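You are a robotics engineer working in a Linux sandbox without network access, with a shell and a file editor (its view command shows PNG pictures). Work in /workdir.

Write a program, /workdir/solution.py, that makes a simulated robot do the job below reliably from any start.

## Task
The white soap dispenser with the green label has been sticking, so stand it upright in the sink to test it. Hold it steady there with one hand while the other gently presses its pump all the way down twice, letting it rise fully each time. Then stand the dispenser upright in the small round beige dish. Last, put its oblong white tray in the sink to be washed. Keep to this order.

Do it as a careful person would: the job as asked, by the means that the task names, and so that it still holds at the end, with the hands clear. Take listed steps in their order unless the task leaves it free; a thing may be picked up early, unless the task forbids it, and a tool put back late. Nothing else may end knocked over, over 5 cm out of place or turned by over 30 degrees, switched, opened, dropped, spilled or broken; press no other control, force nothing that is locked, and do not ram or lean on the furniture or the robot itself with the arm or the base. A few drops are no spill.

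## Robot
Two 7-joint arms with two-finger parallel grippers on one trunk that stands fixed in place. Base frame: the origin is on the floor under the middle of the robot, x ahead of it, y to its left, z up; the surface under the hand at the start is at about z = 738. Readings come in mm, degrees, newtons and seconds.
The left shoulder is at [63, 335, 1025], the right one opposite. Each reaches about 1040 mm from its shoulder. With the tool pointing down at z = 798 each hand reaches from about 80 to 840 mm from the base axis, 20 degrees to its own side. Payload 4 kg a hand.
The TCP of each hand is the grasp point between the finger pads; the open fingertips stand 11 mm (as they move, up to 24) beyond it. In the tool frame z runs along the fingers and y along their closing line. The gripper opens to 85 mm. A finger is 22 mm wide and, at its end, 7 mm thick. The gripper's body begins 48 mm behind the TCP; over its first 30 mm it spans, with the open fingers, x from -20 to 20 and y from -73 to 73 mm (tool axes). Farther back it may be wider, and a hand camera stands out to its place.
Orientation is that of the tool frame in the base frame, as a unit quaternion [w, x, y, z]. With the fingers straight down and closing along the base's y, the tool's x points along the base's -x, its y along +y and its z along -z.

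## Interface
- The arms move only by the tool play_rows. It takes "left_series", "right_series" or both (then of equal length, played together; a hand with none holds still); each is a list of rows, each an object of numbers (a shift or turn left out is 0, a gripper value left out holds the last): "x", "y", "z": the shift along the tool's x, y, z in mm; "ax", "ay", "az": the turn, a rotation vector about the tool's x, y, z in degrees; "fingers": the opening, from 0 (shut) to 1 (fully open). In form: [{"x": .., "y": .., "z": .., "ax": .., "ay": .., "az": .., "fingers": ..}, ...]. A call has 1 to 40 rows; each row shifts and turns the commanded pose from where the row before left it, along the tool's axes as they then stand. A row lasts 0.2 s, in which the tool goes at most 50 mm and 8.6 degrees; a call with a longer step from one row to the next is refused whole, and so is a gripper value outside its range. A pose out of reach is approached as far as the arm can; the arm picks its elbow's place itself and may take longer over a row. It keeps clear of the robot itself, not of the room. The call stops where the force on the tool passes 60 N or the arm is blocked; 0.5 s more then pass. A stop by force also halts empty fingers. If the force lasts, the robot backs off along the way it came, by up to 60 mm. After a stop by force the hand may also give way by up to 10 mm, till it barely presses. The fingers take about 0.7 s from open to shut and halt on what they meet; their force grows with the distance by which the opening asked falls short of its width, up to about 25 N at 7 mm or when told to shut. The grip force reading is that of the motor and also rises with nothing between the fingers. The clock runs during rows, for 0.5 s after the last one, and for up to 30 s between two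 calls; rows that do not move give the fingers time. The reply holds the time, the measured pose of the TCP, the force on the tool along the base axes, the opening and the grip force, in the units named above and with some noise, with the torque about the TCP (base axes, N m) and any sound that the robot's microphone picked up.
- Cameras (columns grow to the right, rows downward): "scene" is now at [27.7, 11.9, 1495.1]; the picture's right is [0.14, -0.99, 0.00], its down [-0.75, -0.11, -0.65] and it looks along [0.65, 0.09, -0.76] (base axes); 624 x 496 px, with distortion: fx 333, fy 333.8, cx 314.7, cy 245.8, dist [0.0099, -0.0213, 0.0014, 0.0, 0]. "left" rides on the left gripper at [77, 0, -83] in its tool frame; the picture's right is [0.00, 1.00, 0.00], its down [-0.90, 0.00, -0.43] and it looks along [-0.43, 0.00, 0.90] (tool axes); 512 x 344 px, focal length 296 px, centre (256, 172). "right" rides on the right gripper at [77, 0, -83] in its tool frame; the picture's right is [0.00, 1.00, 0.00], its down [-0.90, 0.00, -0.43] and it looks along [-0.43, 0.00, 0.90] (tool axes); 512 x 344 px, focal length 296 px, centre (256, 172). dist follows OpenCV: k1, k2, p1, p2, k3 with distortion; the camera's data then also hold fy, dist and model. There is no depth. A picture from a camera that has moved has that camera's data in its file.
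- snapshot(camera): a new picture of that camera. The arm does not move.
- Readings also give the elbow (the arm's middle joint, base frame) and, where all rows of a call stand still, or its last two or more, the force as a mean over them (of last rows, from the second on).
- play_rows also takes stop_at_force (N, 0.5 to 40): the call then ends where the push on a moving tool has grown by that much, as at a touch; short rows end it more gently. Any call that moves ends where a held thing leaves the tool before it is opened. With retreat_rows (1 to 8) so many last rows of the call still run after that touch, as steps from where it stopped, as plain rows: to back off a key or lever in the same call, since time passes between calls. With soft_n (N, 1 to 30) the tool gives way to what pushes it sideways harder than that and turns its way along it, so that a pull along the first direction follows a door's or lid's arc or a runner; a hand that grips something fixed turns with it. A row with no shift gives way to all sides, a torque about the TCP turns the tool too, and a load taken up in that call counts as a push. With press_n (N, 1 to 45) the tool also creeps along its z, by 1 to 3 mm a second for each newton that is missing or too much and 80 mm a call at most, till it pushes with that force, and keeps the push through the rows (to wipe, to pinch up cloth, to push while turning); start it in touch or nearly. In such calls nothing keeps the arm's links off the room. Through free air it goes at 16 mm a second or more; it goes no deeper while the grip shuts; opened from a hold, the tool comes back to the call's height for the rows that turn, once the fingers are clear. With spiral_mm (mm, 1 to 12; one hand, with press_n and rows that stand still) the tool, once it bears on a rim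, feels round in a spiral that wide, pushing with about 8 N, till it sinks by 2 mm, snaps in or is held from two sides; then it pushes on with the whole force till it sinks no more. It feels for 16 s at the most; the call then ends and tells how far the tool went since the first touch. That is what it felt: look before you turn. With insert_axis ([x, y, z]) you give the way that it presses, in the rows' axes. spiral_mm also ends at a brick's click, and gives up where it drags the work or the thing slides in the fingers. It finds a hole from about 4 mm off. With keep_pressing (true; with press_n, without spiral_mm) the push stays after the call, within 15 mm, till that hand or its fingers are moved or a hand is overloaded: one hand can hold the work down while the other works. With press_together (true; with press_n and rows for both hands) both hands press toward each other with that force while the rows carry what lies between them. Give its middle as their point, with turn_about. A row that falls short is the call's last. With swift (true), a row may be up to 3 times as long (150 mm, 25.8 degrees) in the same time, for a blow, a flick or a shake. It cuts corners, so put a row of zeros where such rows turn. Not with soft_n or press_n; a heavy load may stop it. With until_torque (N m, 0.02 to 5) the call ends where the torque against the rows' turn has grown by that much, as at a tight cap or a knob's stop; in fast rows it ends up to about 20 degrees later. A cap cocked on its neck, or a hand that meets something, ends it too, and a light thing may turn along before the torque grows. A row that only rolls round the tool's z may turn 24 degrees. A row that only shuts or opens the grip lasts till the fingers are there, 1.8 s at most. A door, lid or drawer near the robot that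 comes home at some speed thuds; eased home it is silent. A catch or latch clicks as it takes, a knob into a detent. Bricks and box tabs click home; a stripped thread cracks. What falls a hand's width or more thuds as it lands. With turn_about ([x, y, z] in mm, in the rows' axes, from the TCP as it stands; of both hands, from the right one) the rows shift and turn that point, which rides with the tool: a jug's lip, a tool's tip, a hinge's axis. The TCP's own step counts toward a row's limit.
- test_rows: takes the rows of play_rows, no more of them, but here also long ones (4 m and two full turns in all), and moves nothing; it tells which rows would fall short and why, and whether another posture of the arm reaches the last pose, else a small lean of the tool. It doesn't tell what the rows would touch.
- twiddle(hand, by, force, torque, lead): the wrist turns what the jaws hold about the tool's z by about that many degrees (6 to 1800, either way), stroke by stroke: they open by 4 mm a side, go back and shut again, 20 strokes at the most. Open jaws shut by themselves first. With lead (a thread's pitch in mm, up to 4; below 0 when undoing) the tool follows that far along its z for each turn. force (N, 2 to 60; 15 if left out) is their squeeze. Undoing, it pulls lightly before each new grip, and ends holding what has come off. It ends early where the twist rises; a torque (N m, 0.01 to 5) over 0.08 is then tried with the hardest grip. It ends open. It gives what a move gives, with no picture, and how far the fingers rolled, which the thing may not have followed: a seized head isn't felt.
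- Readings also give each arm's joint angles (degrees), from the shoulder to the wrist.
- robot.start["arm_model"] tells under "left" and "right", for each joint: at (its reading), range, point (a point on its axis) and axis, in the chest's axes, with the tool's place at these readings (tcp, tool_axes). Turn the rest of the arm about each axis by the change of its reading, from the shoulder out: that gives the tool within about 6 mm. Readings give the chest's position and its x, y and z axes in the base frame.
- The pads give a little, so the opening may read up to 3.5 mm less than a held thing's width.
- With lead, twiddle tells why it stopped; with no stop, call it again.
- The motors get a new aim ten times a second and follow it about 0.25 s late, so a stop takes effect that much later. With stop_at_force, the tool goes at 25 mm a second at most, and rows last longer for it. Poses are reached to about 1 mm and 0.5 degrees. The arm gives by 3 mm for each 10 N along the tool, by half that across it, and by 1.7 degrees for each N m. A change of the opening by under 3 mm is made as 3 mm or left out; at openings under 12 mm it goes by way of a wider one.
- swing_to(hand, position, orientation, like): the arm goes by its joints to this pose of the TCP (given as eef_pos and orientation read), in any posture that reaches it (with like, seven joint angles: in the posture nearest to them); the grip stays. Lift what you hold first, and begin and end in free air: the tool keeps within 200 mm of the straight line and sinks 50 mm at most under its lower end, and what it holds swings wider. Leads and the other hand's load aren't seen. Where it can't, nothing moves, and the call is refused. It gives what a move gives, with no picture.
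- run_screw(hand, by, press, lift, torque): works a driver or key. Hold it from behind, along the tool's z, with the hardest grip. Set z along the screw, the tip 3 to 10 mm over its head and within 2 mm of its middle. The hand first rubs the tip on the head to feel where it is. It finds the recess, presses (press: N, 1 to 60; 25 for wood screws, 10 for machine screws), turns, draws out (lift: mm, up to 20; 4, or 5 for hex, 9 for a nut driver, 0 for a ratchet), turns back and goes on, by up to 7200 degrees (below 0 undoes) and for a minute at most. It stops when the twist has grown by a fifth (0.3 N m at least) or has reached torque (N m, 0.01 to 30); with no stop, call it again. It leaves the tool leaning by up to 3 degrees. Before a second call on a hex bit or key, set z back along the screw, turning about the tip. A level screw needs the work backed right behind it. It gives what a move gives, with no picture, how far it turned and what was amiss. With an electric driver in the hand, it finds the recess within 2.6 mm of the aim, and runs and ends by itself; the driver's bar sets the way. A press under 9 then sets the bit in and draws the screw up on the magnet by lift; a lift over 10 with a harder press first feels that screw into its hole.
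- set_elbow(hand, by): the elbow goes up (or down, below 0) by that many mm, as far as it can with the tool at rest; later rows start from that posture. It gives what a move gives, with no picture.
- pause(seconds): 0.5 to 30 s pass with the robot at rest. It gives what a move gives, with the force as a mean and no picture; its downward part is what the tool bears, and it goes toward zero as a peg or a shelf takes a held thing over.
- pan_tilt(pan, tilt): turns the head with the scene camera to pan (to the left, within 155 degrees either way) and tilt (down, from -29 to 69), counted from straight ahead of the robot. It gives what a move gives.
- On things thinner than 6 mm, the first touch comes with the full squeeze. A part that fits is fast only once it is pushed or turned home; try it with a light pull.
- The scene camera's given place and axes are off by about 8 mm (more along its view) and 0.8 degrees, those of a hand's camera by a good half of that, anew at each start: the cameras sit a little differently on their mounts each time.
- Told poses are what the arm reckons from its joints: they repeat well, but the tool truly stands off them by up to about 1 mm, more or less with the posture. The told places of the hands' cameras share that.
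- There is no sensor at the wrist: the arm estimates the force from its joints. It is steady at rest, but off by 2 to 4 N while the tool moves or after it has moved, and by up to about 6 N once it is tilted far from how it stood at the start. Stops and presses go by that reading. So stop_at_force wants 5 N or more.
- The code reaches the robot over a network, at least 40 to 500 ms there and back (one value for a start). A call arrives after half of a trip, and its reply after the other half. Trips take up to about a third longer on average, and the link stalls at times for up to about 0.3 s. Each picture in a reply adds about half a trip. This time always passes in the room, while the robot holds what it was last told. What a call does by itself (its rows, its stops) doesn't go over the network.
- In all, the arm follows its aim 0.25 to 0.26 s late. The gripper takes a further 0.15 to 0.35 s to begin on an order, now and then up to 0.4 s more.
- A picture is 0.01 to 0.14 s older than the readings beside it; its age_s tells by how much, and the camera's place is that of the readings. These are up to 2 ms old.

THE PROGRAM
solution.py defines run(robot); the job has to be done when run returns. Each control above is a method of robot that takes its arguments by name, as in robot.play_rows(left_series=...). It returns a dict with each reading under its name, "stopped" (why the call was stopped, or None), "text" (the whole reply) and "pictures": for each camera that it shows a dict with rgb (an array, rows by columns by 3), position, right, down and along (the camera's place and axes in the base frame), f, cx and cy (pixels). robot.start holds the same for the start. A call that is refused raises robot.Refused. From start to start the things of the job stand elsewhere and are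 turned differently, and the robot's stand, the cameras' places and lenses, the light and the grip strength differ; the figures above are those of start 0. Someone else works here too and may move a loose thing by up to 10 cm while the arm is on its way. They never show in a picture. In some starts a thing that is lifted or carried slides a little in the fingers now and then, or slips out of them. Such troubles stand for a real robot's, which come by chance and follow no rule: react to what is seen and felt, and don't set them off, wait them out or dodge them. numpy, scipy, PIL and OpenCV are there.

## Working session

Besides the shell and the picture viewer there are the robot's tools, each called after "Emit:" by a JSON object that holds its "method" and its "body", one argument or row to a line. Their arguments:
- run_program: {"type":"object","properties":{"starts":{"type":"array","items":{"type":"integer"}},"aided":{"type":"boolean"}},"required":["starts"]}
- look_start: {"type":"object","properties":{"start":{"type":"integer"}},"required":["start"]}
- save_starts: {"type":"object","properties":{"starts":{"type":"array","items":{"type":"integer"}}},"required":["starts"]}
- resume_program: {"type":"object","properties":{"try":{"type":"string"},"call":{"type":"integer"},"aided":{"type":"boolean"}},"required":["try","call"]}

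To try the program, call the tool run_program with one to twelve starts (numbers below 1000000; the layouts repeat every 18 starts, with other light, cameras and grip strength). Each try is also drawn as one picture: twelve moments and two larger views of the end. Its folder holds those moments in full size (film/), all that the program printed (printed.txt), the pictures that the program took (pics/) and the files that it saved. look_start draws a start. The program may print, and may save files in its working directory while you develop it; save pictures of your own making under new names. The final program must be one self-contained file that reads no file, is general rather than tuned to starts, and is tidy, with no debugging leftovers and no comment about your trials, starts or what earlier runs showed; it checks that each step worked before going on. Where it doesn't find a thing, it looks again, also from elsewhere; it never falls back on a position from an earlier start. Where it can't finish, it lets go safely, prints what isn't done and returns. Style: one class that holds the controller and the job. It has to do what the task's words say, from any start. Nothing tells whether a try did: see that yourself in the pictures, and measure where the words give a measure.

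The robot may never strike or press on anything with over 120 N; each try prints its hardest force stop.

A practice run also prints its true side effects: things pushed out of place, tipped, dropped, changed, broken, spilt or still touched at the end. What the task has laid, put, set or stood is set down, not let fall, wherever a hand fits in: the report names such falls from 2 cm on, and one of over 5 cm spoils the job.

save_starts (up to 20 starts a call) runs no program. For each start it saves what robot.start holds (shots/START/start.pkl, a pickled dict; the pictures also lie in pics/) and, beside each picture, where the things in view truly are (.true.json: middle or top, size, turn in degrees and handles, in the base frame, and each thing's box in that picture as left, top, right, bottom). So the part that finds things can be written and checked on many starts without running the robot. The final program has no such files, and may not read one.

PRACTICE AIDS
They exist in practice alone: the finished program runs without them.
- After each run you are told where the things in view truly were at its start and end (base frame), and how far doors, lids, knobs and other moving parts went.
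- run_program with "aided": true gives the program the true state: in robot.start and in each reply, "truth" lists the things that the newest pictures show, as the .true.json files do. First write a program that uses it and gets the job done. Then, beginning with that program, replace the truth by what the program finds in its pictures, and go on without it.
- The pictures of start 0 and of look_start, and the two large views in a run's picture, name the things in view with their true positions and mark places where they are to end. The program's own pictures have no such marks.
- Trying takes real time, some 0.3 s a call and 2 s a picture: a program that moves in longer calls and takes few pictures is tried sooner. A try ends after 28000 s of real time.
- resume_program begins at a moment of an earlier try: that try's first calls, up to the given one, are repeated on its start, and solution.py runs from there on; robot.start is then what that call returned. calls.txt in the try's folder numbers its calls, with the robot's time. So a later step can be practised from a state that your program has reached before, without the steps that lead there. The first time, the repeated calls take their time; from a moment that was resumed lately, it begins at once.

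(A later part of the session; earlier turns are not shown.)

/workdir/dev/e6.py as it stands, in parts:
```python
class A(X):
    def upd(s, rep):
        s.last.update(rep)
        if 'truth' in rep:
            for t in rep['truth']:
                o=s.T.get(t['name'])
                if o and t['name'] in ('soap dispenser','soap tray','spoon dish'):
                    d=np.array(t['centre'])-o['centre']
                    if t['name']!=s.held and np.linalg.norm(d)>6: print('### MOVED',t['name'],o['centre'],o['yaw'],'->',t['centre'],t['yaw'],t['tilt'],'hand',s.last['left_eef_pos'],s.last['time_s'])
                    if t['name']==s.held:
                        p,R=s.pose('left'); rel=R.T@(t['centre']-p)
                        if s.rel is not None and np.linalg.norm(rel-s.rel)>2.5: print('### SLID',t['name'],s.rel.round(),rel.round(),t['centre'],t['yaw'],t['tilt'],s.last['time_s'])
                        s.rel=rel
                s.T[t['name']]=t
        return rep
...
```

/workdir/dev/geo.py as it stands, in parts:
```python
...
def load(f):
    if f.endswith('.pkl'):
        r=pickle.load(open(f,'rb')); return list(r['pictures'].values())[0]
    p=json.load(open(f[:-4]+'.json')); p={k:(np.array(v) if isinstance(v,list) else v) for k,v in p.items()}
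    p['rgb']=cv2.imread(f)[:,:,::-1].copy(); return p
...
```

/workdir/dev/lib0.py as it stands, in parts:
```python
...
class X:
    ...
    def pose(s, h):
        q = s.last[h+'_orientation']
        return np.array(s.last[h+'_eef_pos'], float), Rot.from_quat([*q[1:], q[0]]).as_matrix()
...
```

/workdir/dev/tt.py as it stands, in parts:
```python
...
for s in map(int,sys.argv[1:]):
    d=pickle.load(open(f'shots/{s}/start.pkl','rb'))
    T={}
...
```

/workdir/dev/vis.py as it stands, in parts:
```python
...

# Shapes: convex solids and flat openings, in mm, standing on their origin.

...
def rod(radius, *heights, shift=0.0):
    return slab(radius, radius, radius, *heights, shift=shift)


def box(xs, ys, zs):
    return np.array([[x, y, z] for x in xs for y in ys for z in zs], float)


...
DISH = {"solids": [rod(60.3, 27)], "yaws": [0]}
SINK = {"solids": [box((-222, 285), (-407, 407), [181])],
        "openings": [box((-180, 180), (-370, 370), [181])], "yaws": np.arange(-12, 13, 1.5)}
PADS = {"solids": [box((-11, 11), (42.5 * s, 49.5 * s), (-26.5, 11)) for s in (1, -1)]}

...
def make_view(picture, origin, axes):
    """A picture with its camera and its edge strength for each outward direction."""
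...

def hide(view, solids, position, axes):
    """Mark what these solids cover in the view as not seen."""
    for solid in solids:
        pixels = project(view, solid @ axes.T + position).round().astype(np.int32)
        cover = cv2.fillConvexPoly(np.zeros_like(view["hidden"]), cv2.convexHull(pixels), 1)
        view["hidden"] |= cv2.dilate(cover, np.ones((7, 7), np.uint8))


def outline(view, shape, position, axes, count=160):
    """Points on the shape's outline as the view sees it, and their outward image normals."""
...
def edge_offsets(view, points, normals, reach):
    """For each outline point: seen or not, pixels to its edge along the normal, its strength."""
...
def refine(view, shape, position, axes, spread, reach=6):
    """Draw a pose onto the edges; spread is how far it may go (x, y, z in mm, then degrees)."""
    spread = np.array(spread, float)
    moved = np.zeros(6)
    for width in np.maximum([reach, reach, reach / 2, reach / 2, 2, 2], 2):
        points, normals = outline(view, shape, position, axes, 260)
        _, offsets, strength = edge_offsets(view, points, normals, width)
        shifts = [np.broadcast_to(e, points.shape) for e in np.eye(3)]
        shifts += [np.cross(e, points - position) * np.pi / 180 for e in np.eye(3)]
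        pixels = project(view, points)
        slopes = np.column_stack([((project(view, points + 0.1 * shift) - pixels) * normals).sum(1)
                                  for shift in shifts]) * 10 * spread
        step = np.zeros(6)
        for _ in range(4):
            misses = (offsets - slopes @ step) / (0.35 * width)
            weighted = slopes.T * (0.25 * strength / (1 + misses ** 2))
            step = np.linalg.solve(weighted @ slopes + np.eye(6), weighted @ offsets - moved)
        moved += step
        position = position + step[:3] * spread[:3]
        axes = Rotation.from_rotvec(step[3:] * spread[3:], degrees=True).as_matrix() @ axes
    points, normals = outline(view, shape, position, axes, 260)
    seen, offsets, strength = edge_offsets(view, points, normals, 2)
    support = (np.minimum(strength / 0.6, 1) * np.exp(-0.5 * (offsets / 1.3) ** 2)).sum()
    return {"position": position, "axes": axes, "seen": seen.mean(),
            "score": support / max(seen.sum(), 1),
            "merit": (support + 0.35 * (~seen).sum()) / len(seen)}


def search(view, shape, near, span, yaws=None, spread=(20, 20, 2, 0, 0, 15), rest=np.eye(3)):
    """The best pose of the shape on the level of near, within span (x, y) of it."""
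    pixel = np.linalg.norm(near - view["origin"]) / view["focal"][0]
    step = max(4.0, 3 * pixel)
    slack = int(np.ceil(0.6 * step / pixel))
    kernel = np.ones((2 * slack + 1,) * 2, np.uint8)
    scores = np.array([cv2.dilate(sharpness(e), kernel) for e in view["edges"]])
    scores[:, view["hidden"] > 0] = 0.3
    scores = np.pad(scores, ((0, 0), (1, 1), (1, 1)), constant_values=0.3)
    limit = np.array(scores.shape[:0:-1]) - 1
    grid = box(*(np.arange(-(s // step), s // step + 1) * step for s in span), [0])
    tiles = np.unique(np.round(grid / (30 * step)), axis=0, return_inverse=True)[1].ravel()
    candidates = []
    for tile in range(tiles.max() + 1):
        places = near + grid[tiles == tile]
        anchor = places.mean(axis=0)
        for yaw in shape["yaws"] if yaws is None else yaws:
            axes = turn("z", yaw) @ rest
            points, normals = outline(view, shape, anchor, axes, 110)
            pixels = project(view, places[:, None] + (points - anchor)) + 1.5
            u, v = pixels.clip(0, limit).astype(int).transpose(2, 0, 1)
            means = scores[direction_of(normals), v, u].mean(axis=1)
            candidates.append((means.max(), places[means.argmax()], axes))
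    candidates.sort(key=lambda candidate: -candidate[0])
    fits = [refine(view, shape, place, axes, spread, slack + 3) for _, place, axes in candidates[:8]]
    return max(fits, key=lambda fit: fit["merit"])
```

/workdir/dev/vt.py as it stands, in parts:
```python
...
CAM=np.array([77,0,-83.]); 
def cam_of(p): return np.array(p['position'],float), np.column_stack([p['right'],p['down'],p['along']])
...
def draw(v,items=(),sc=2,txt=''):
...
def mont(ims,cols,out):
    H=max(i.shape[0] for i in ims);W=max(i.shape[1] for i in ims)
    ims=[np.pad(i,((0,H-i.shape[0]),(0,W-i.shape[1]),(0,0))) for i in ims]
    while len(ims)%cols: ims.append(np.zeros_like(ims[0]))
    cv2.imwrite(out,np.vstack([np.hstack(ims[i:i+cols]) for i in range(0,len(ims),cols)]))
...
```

View /workdir/view/a.png

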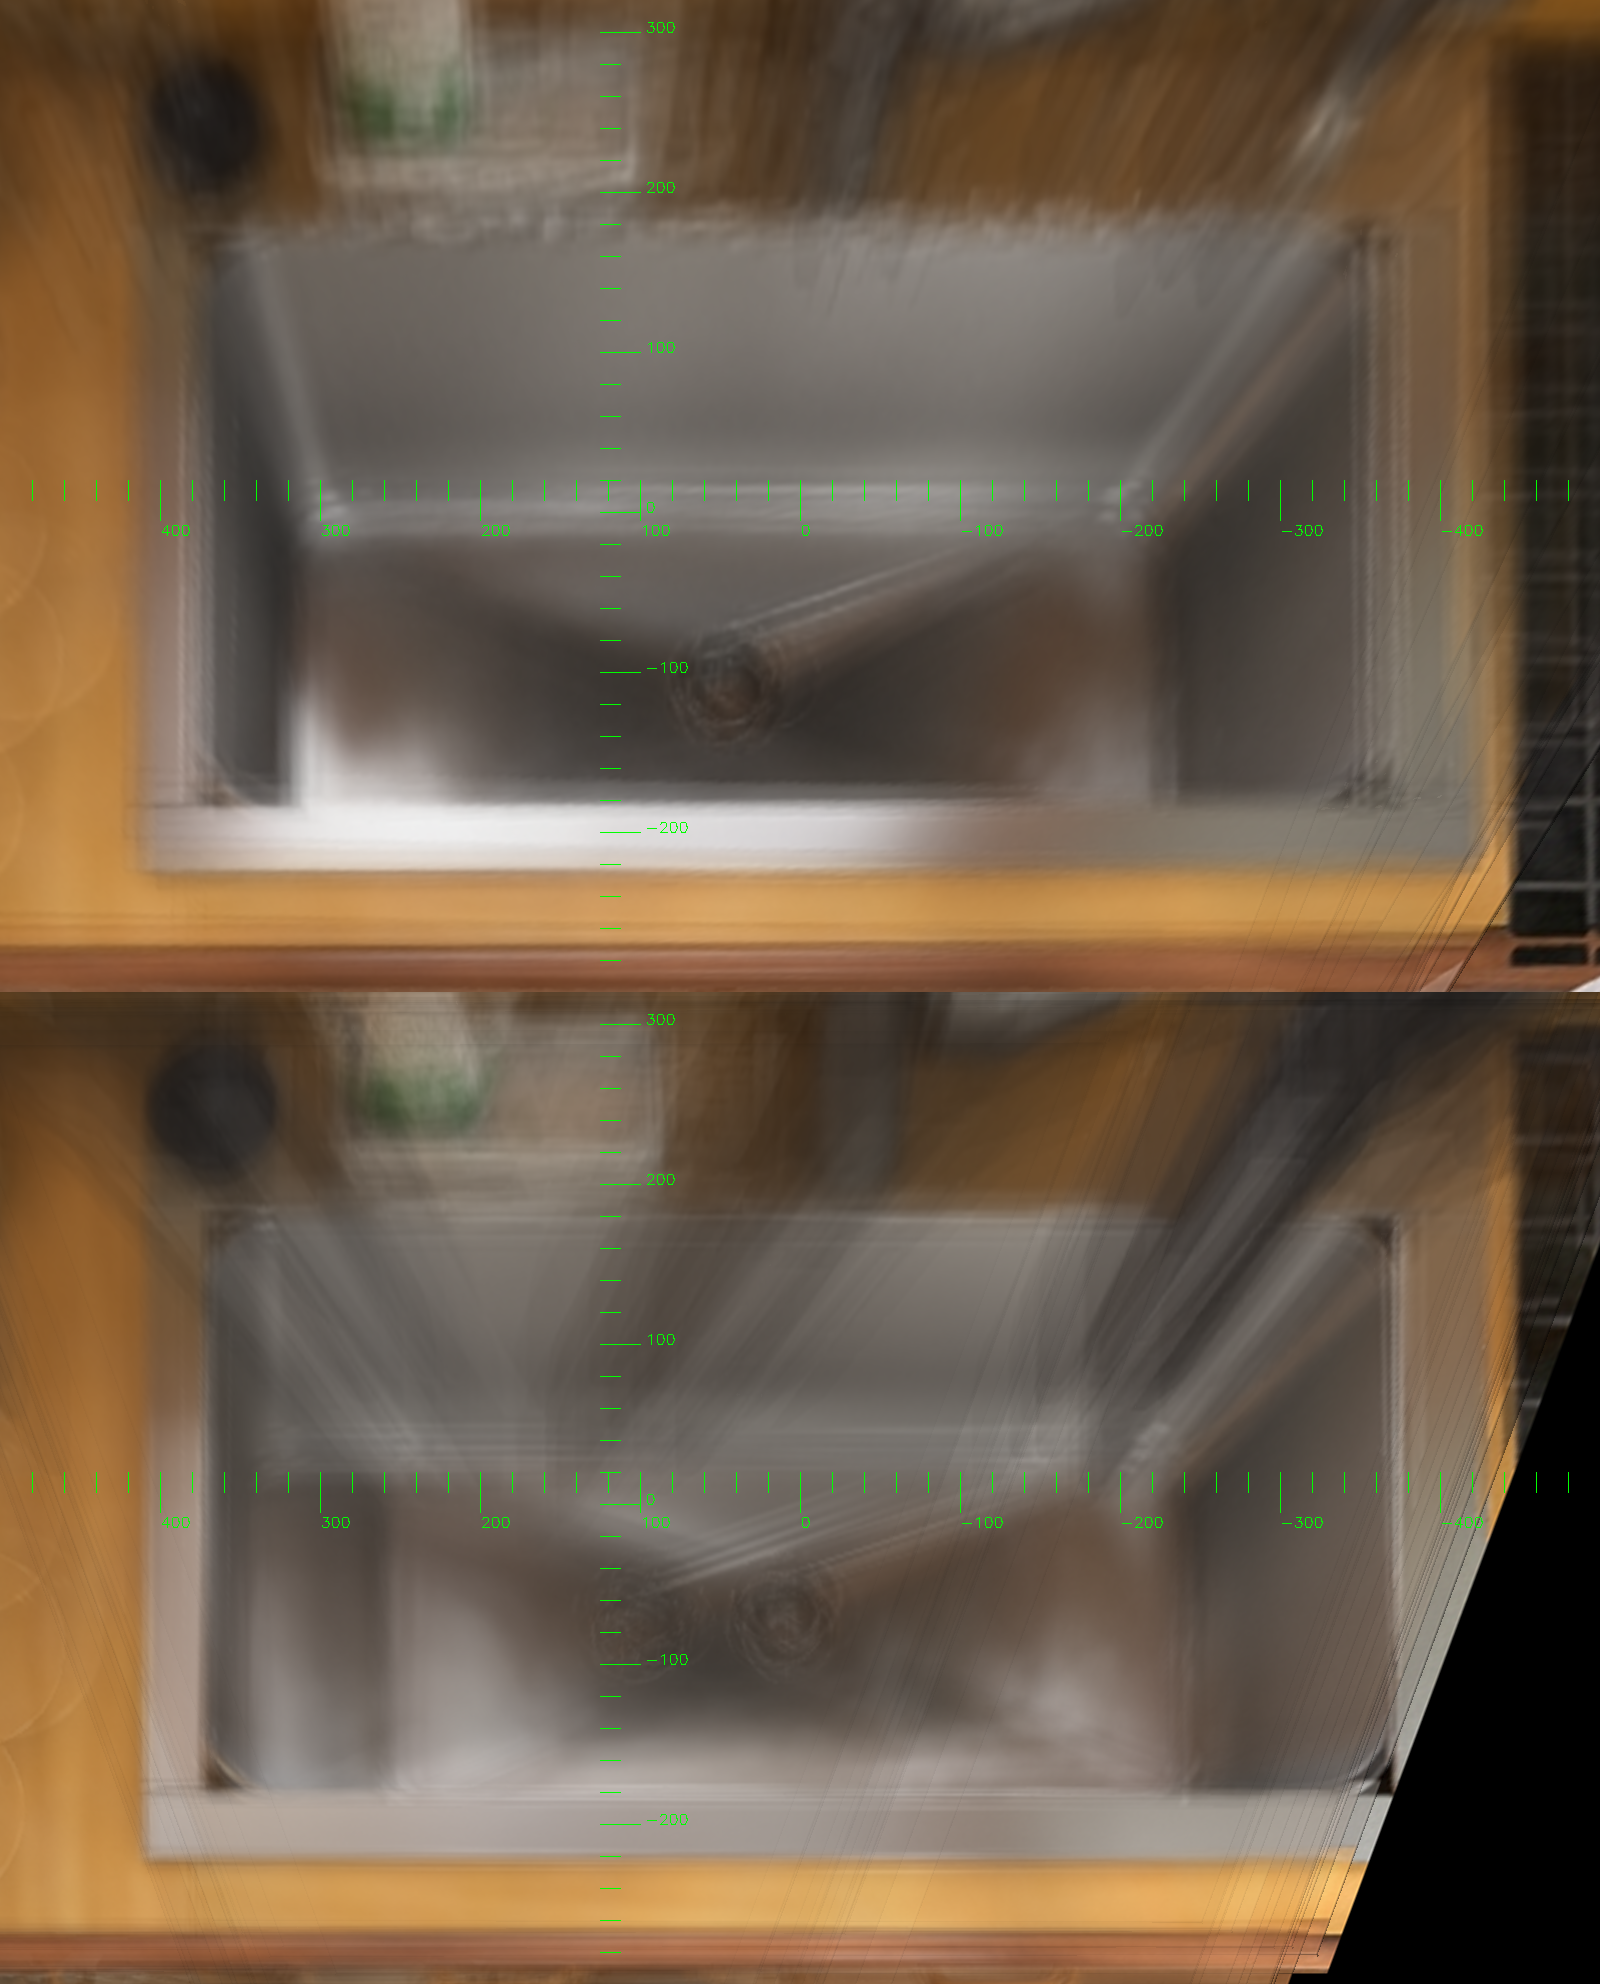

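View /workdir/view/b.png

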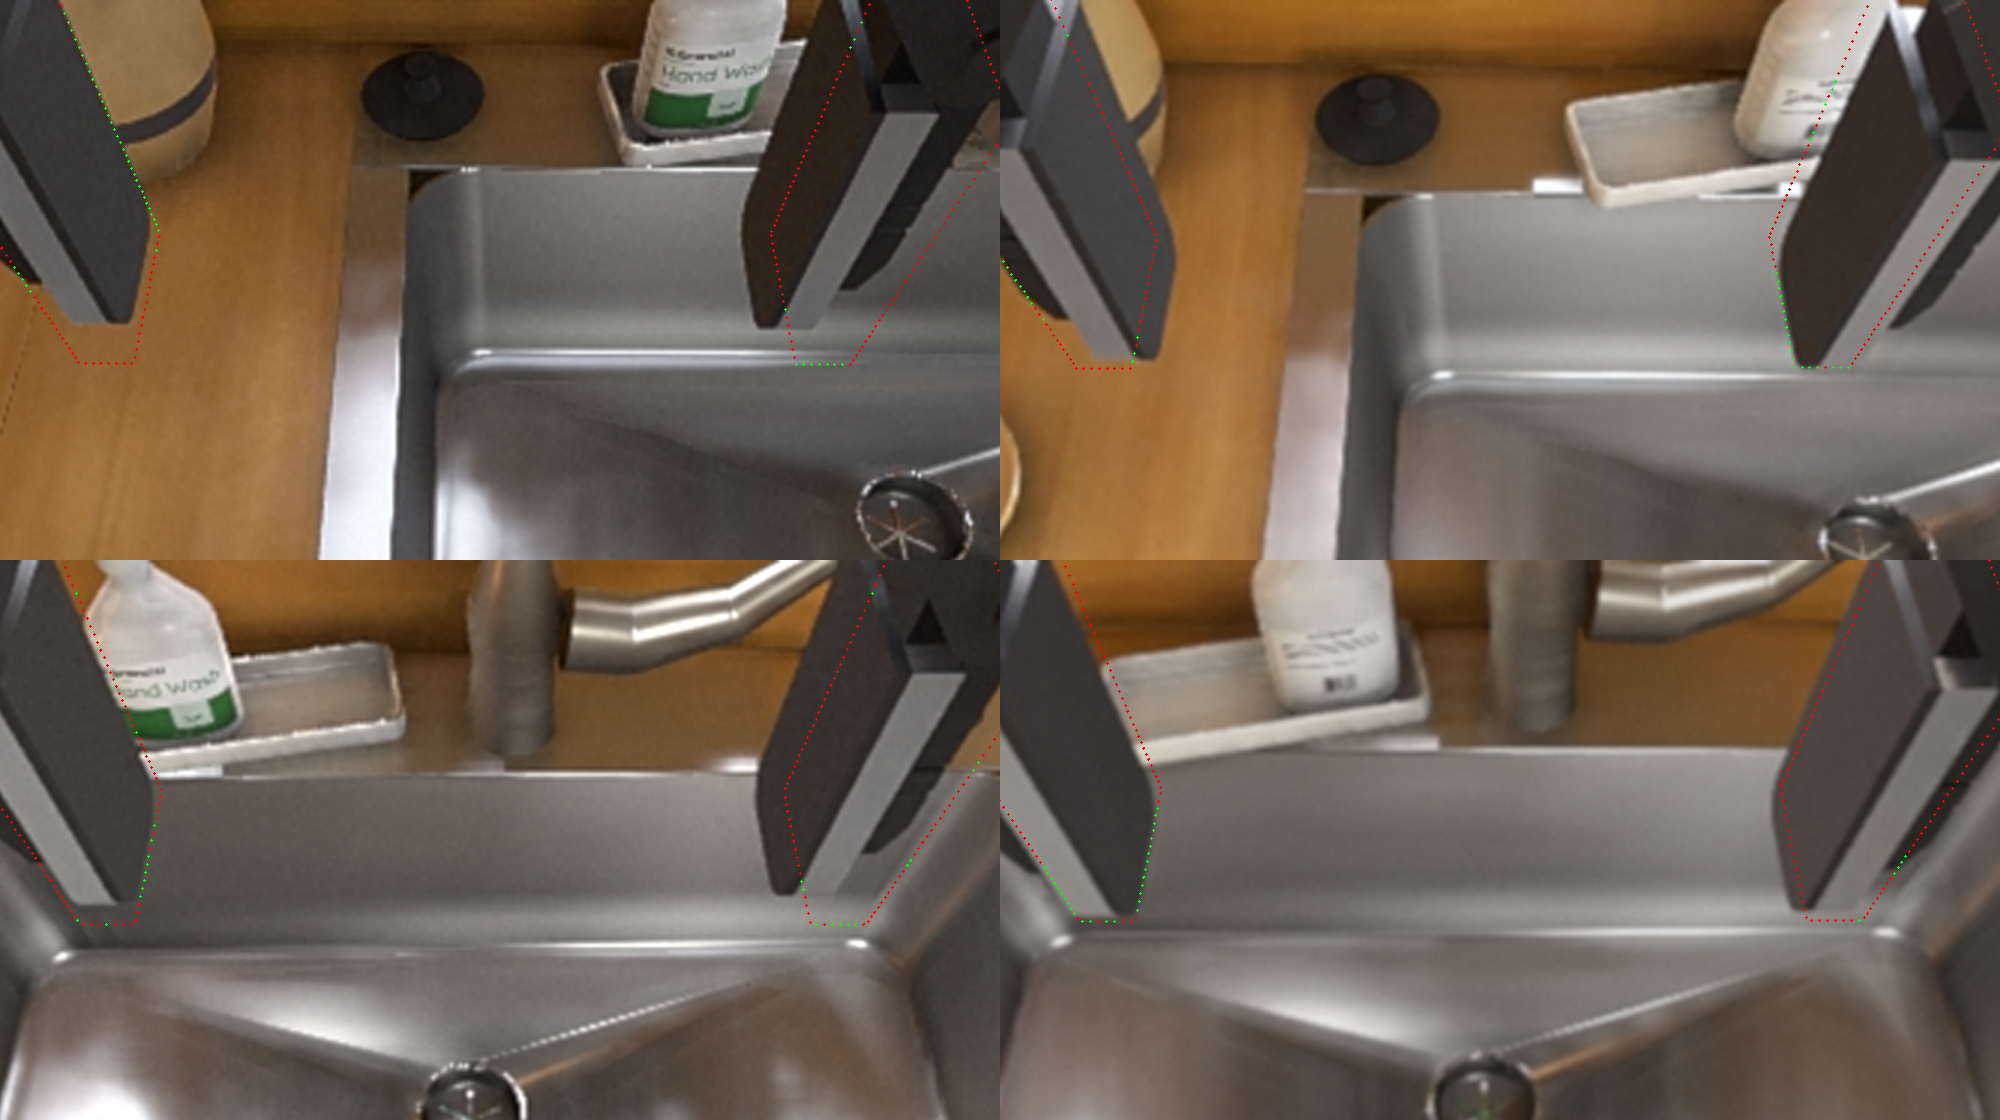

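```bash
cd /workdir; python3 - <<'E'
import re
s=open('dev/vis.py').read()
s=s.replace('''SINK = {"solids": [box((-222, 285), (-407, 407), [181])],
        "openings": [box((-180, 180), (-370, 370), [181])], "yaws": np.arange(-12, 13, 1.5)}
PADS = {"solids": [box((-11, 11), (42.5 * s, 49.5 * s), (-26.5, 11)) for s in (1, -1)]}''','''SINK = {"solids": [box((-223, 285), (-413, 411), [181])],
        "openings": [box((-180, 180), (-369, 371), [181]), rod(40, 0)],
        "yaws": np.arange(-12, 13, 1.5)}
PADS = {"solids": [box([11], (43.5 * s, 50 * s), (-27, 9.5)) for s in (1, -1)],
        "openings": [box((-11, 11), (41.5 * s, 43.5 * s), (-27, 9.5)) for s in (1, -1)], "yaws": [0]}''')
s=s.replace('''        step = np.zeros(6)
        for _ in range(4):
            misses = (offsets - slopes @ step) / (0.35 * width)
            weighted = slopes.T * (0.25 * strength / (1 + misses ** 2))''','''        apart = np.median(np.linalg.norm(np.diff(pixels, axis=0), axis=1))
        step = np.zeros(6)
        for _ in range(4):
            misses = (offsets - slopes @ step) / (0.35 * width)
            weighted = slopes.T * (0.1 * min(apart, 4) * strength / (1 + misses ** 2))''')
s=s.replace('''            candidates.append((means.max(), places[means.argmax()], axes))
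''','''            for _ in range(2):
                best = means.argmax()
                candidates.append((means[best], places[best], axes))
                means[np.linalg.norm(places - places[best], axis=1) < 2.5 * step] = 0
''')
open('dev/vis.py','w').write(s)
E
cat > dev/t.py <<'E'
from vt import *
from scipy.optimize import minimize
V=[]
for c in ('left','right'):
  for s in range(18):
    d=pickle.load(open(f'shots/{s}/start.pkl','rb')); p=d['pictures'][c]
    o,A=cam_of(p); q=d[c+'_orientation']; R=Rotation.from_quat([*q[1:],q[0]]).as_matrix(); P=np.array(d[c+'_eef_pos'])
    v=make_view(p,R.T@(o-P),R.T@A); v['edges']=v['edges'].astype(np.float32)
    V.append((c,s,v))
def pads(a):
    xf,xn,y0,y1,y2,z0,z1,z2=a
    return {"solids": [box([xn], (y1 * s, y2 * s), (z0, z1)) for s in (1, -1)],
        "openings": [box((xf, xn), (y0 * s, y1 * s), (z2, z1)) for s in (1, -1)], "yaws": [0]}
a=np.array([-11,11,41.5,43.5,50,-27,9.5,-27])
for it in range(4):
    F=[search(v,pads(a),np.zeros(3),(12,12),spread=(4,4,4,.5,.5,.5)) for c,s,v in V]
    M=np.array([f['position'] for f in F]); print(a,'mean',M.mean(0),'sd',M.std(0),'score',np.mean([f['score'] for f in F]).round(3))
    def cost(a):
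        t=0
        for (c,s,v),f in zip(V[::2],F[::2]):
            P,N=outline(v,pads(a),f['position'],f['axes'],200); seen,off,st=edge_offsets(v,P,N,4)
            t+=np.mean((st/(1+off**2/2))[seen])
        return -t
    if it<3:
        a=minimize(cost,a,method='Powell',options=dict(maxiter=2,xtol=.05,direc=np.eye(8)*.5),bounds=[(x-2,x+2) for x in a]).x
        m=M.mean(0); a[:2]+=m[0]; a[5:]+=m[2]
for (c,s,v),f in zip(V,F): print(c,s,v['origin'],f['position'],Rotation.from_matrix(f['axes']).as_rotvec(degrees=True),'%.2f'%f['score'])
mont([draw(V[i][2],[(pads(a),F[i])],3)[-560:,200:1400] for i in (2,4,20,31)],2,'view/b.png')
E
python3 dev/t.py
```

```text
[-11.   11.   41.5  43.5  50.  -27.    9.5 -27. ] mean [ 1.1 -0.9 -0.8] sd [3.6 3.2 2.9] score 0.568
[ -8.3  12.1  41.6  43.5  48.7 -27.7   7.7 -27.7] mean [ 0.9 -0.6 -0.7] sd [3.  3.4 3. ] score 0.847
[ -7.4  13.   41.5  43.5  48.7 -28.4   6.1 -28.4] mean [-0.  -0.6 -0.3] sd [3.2 3.  3.1] score 0.838
[ -7.3  13.   41.5  43.5  48.7 -28.7   5.4 -28.7] mean [ 0.1 -0.8 -0.1] sd [3.2 3.2 3. ] score 0.833
left 0 [ 76.5   0.5 -83.5] [-1.8  0.8  0.6] [-0.   0.  -0.2] 0.73
left 1 [ 77.1  -0.3 -83.5] [ 3.2  0.8 -0.7] [-0.2 -0.1  0.7] 0.55
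left 2 [ 77.6  -0.5 -83.4] [-3.4  5.   2.2] [ 0.1 -0.2 -0.1] 0.60
left 3 [ 76.9   0.5 -83.5] [-6.  -0.1 -1.1] [ 0.1  0.1 -0.2] 0.91
left 4 [ 77.   -0.6 -83.4] [ 0.3 -3.9  2.6] [-0.3 -0.  -0.3] 0.56
left 5 [ 76.4   0.5 -83.4] [ 0.1  0.3 -6.2] [-0.2 -0.  -0.1] 0.90
left 6 [ 77.4  -0.  -83.4] [-2.   4.5 -1.2] [-0.2 -0.2  0.3] 0.91
left 7 [ 76.5  -0.4 -83.5] [ 1.7  1.4 -4.8] [-0.3 -0.1  0.3] 0.91
left 8 [ 76.6   0.6 -83.6] [0.5 2.7 0.1] [-0.   0.1 -0.2] 0.91
left 9 [ 76.8   0.4 -83.2] [-2.3  3.2  2.8] [ 0.1  0.1 -0. ] 0.90
left 10 [ 76.8  -0.2 -83.4] [-2.7  0.3  0.6] [-0.4 -0.3 -0. ] 0.92
left 11 [ 77.2   0.4 -83.6] [-3.3 -6.  -4. ] [0.2 0.2 0.3] 0.90
left 12 [ 77.2  -0.1 -83. ] [ 6.  -1.2  3.8] [ 0.1 -0.1 -0.1] 0.56
left 13 [ 76.4   0.3 -83.6] [ 0.5  0.1 -1.4] [ 0.4 -0.4 -0.5] 0.91
left 14 [ 76.3  -0.3 -83.6] [ 0.1  0.2 -7.3] [ 0.3 -0.1  0.1] 0.89
left 15 [ 76.5   0.1 -83.4] [ 3.5  2.6 -2.9] [-0.3 -0.3  0.1] 0.91
left 16 [ 76.5   0.6 -83.3] [1.6 0.  1.6] [ 0.3 -0.1 -0.1] 0.91
left 17 [ 76.5  -0.1 -83.6] [-1.3 -3.6  0.6] [ 0.2 -0.3 -0.5] 0.91
right 0 [ 77.5  -0.3 -81.9] [ 6.4 -0.7 -0.7] [0.1 0.1 0. ] 0.90
right 1 [ 76.3   0.1 -81.7] [-1.9  0.1  2.1] [ 0.3 -0.  -0.2] 0.90
right 2 [ 76.3   0.5 -81.5] [-5.9  2.6  6. ] [ 0.3  0.1 -0.5] 0.92
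right 3 [ 76.7  -0.7 -81.7] [-1.6 -1.2  1.3] [ 0.2  0.1 -0.1] 0.90
right 4 [ 77.1   0.3 -81.8] [-1.7  1.1  4. ] [ 0.1 -0.2 -0.2] 0.91
right 5 [ 77.1  -0.4 -82. ] [-1.1 -7.7 -3.6] [-0.  -0.1  0.1] 0.88
right 6 [ 76.1  -0.2 -81.7] [ 0.6 -1.8  0.3] [ 0.  -0.3  0.1] 0.91
right 7 [ 77.3   0.4 -81.9] [-3.5 -4.   3.1] [-0.3  0.1  0.4] 0.92
right 8 [ 77.3  -0.9 -81.7] [-1.1 -6.1  4.6] [-0.2 -0.4  0.2] 0.92
right 9 [ 76.9  -0.5 -82. ] [-3.6  0.1  2. ] [-0.1 -0.1  0. ] 0.90
right 10 [ 77.3   0.3 -82.1] [ 5.6  4.  -5.6] [-0.1 -0.3 -0. ] 0.89
right 11 [ 76.5  -0.7 -81.5] [ 6.5 -5.5 -3.4] [ 0.  -0.1 -0.2] 0.90
right 12 [ 77.5   0.3 -82.1] [-1.5  0.  -0.8] [ 0.1 -0.  -0. ] 0.74
right 13 [ 77.4  -0.4 -82. ] [ 2.1 -6.6  1.4] [ 0.4  0.2 -0.4] 0.50
right 14 [ 77.4   0.  -81.6] [ 3.9 -2.6 -0.5] [ 0.1 -0.3 -0.2] 0.64
right 15 [ 77.2   0.5 -81.7] [ 0.6 -1.2  0.9] [-0.1 -0.4  0.1] 0.91
right 16 [ 77.5  -0.6 -81.7] [ 4.6  0.2 -0.8] [-0.2  0.3  0. ] 0.91
right 17 [ 76.9   0.2 -82. ] [ 0.7 -4.8 -0.4] [-0.5 -0.   0.3] 0.65
```

View /workdir/view/b.png

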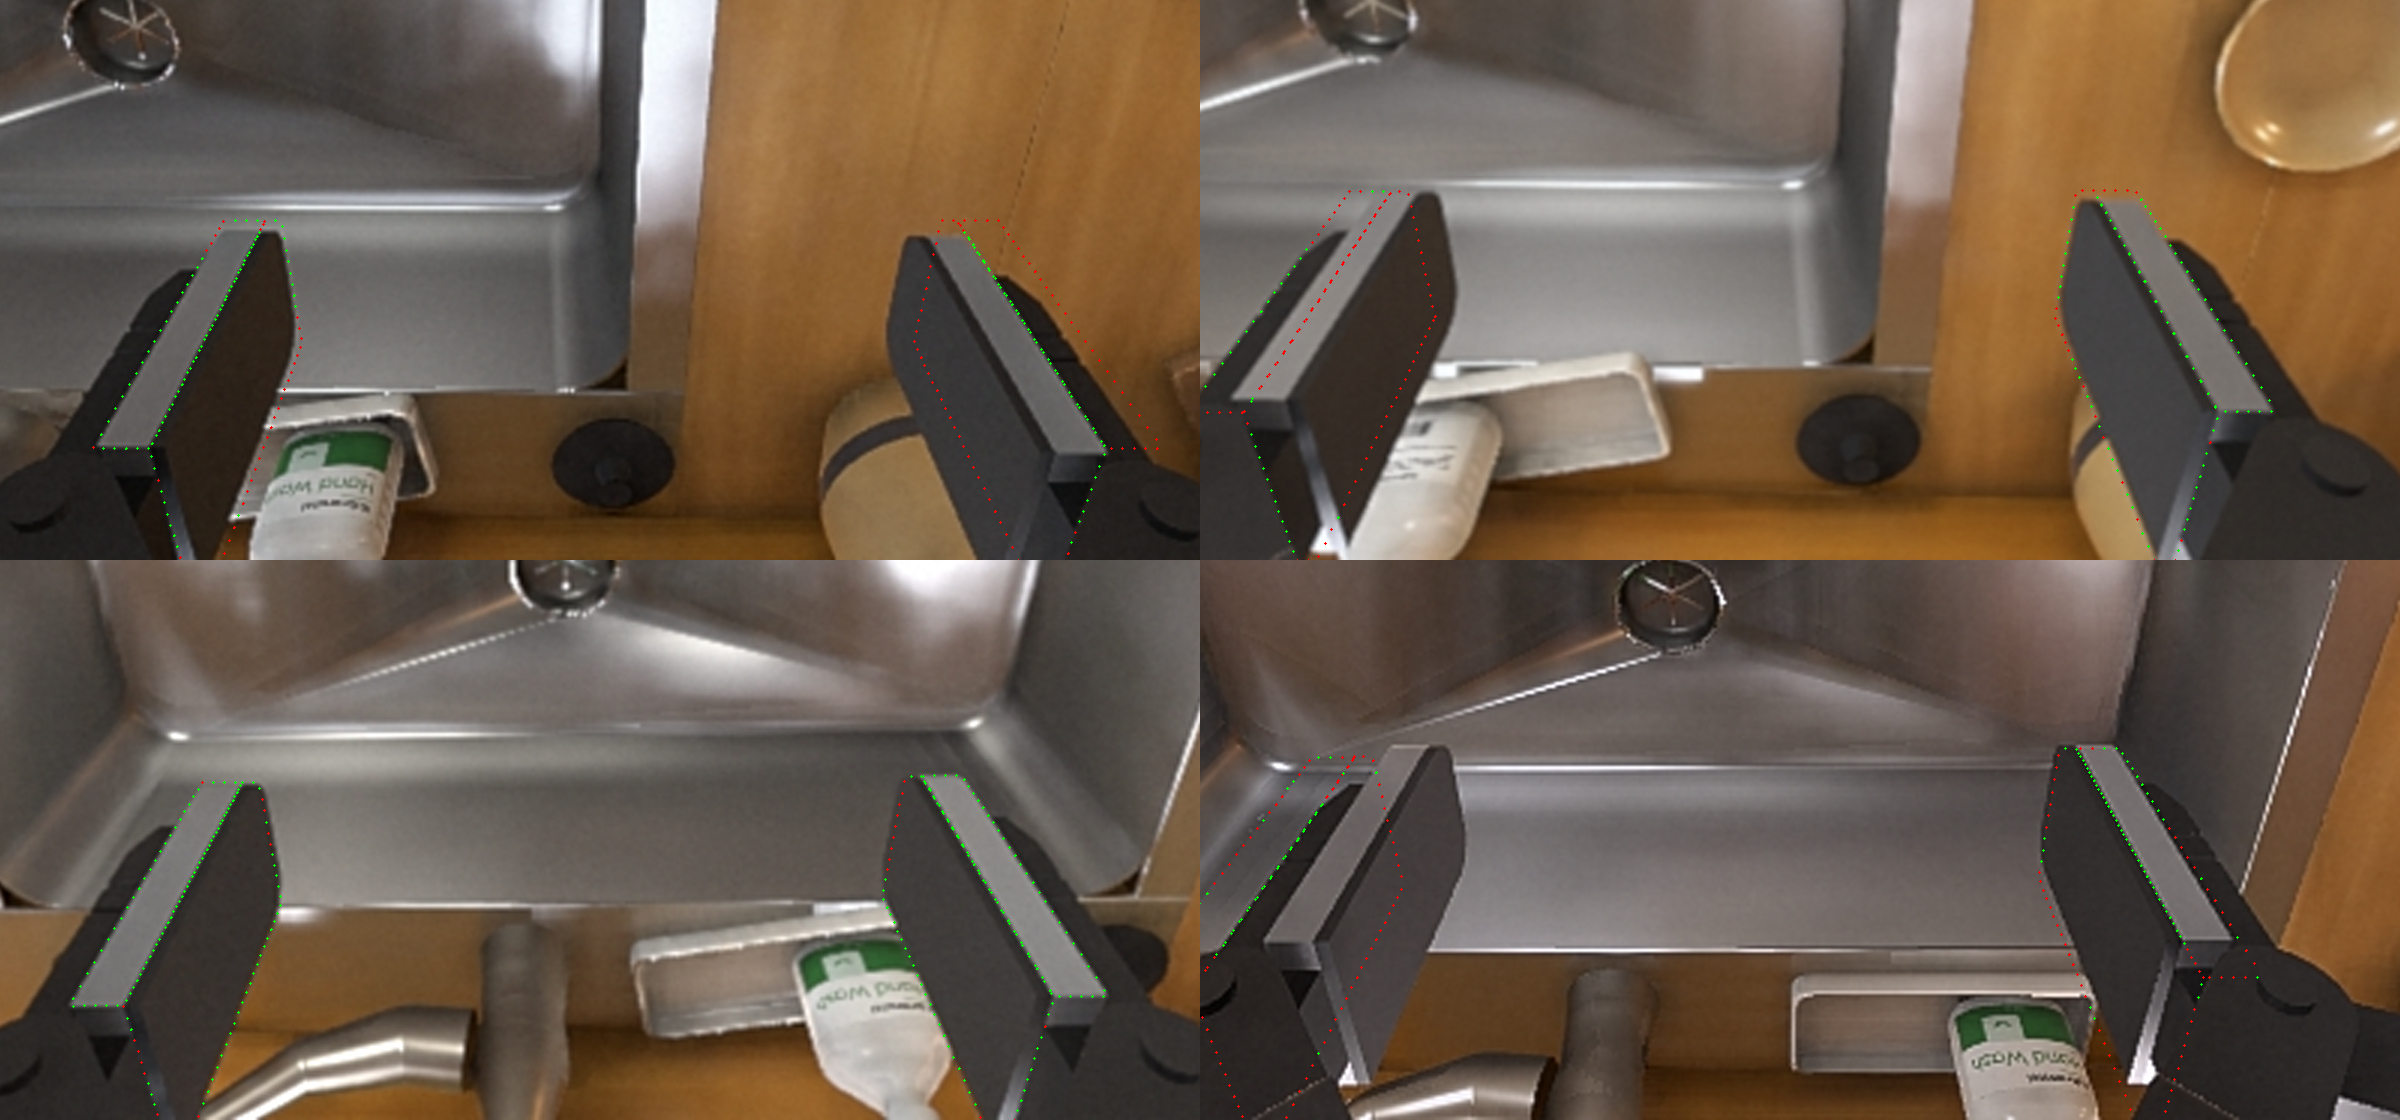

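```bash
cd /workdir; python3 - <<'E'
s=open('dev/vis.py').read()
s=s.replace('''for s in span), [0])''','''for s in span))''').replace("step = max(4.0, 3 * pixel)","step = max(3.0, 3 * pixel)").replace("within span (x, y) of it","within span (x, y, z) of it")
open('dev/vis.py','w').write(s)
E
cat > dev/t.py <<'E'
from vt import *
from scipy.optimize import minimize
V=[]
for c in ('left','right'):
  for s in range(18):
    d=pickle.load(open(f'shots/{s}/start.pkl','rb')); p=d['pictures'][c]
    v=make_view(p,CAM,CAX)
    V.append((c,s,v))
def pads(a):
    xf,xn,y0,y1,y2,z0,z1,z2,z3=a
    return {"solids": [box([xn], (y1 * s, y2 * s), (z0, z1)) for s in (1, -1)],
        "openings": [box((xf, xn), (y0 * s, y1 * s), (z2, z3)) for s in (1, -1)], "yaws": [0]}
a=np.array([-9.3,11.4,42.5,44.5,49.9,-27.4,7.5,-27.4,7.5])
for it in range(4):
    F=[search(v,pads(a),np.zeros(3),(12,12,12),spread=(4,4,4,.5,.5,.5)) for c,s,v in V]
    M=np.array([f['position'] for f in F]); print(a.round(2).tolist(),'mean',M.mean(0),'sd',M.std(0),'score',np.mean([f['score'] for f in F]).round(3),np.min([f['score'] for f in F]).round(3),np.mean([Rotation.from_matrix(f['axes']).as_rotvec(degrees=True) for f in F],0).round(2).tolist())
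    def cost(a):
        t=0
        for (c,s,v),f in zip(V[::2],F[::2]):
            P,N=outline(v,pads(a),f['position'],f['axes'],200); seen,off,st=edge_offsets(v,P,N,4)
            t+=np.mean((st/(1+off**2/2))[seen])
        return -t
    if it<3:
        a=minimize(cost,a,method='Powell',options=dict(maxiter=2,xtol=.05),bounds=[(x-1.5,x+1.5) for x in a]).x
        m=M.mean(0); a[:2]+=m[0]; a[5:]+=m[2]
print(np.round([f['score'] for f in F],2).tolist())
mont([draw(V[i][2],[(pads(a),F[i])],3)[-560:,200:1400] for i in (2,4)],2,'view/b.png')
E
python3 dev/t.py
```

```text
[-9.3, 11.4, 42.5, 44.5, 49.9, -27.4, 7.5, -27.4, 7.5] mean [-0.4 -0.7  0.6] sd [3.4 2.9 3.9] score 0.9 0.843 [-0.02, -0.11, 0.02]
[-9.72, 11.0, 42.46, 44.51, 49.85, -26.84, 7.65, -26.86, 9.21] mean [ 0.  -0.7 -0.1] sd [3.4 2.9 3.9] score 0.929 0.904 [-0.02, -0.05, 0.01]
[-9.6, 11.01, 42.43, 44.51, 49.87, -26.94, 7.62, -27.0, 9.13] mean [-0.  -0.7  0. ] sd [3.4 2.9 3.9] score 0.93 0.903 [-0.02, -0.05, 0.01]
[-9.61, 11.0, 42.43, 44.53, 49.86, -26.9, 7.66, -26.98, 9.13] mean [-0.  -0.7  0. ] sd [3.4 2.9 3.9] score 0.93 0.905 [-0.02, -0.05, 0.01]
[0.91, 0.9, 0.94, 0.93, 0.92, 0.93, 0.93, 0.93, 0.94, 0.91, 0.94, 0.93, 0.91, 0.93, 0.91, 0.94, 0.93, 0.94, 0.92, 0.92, 0.93, 0.93, 0.93, 0.92, 0.94, 0.94, 0.94, 0.92, 0.92, 0.93, 0.94, 0.93, 0.93, 0.94, 0.94, 0.95]
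```

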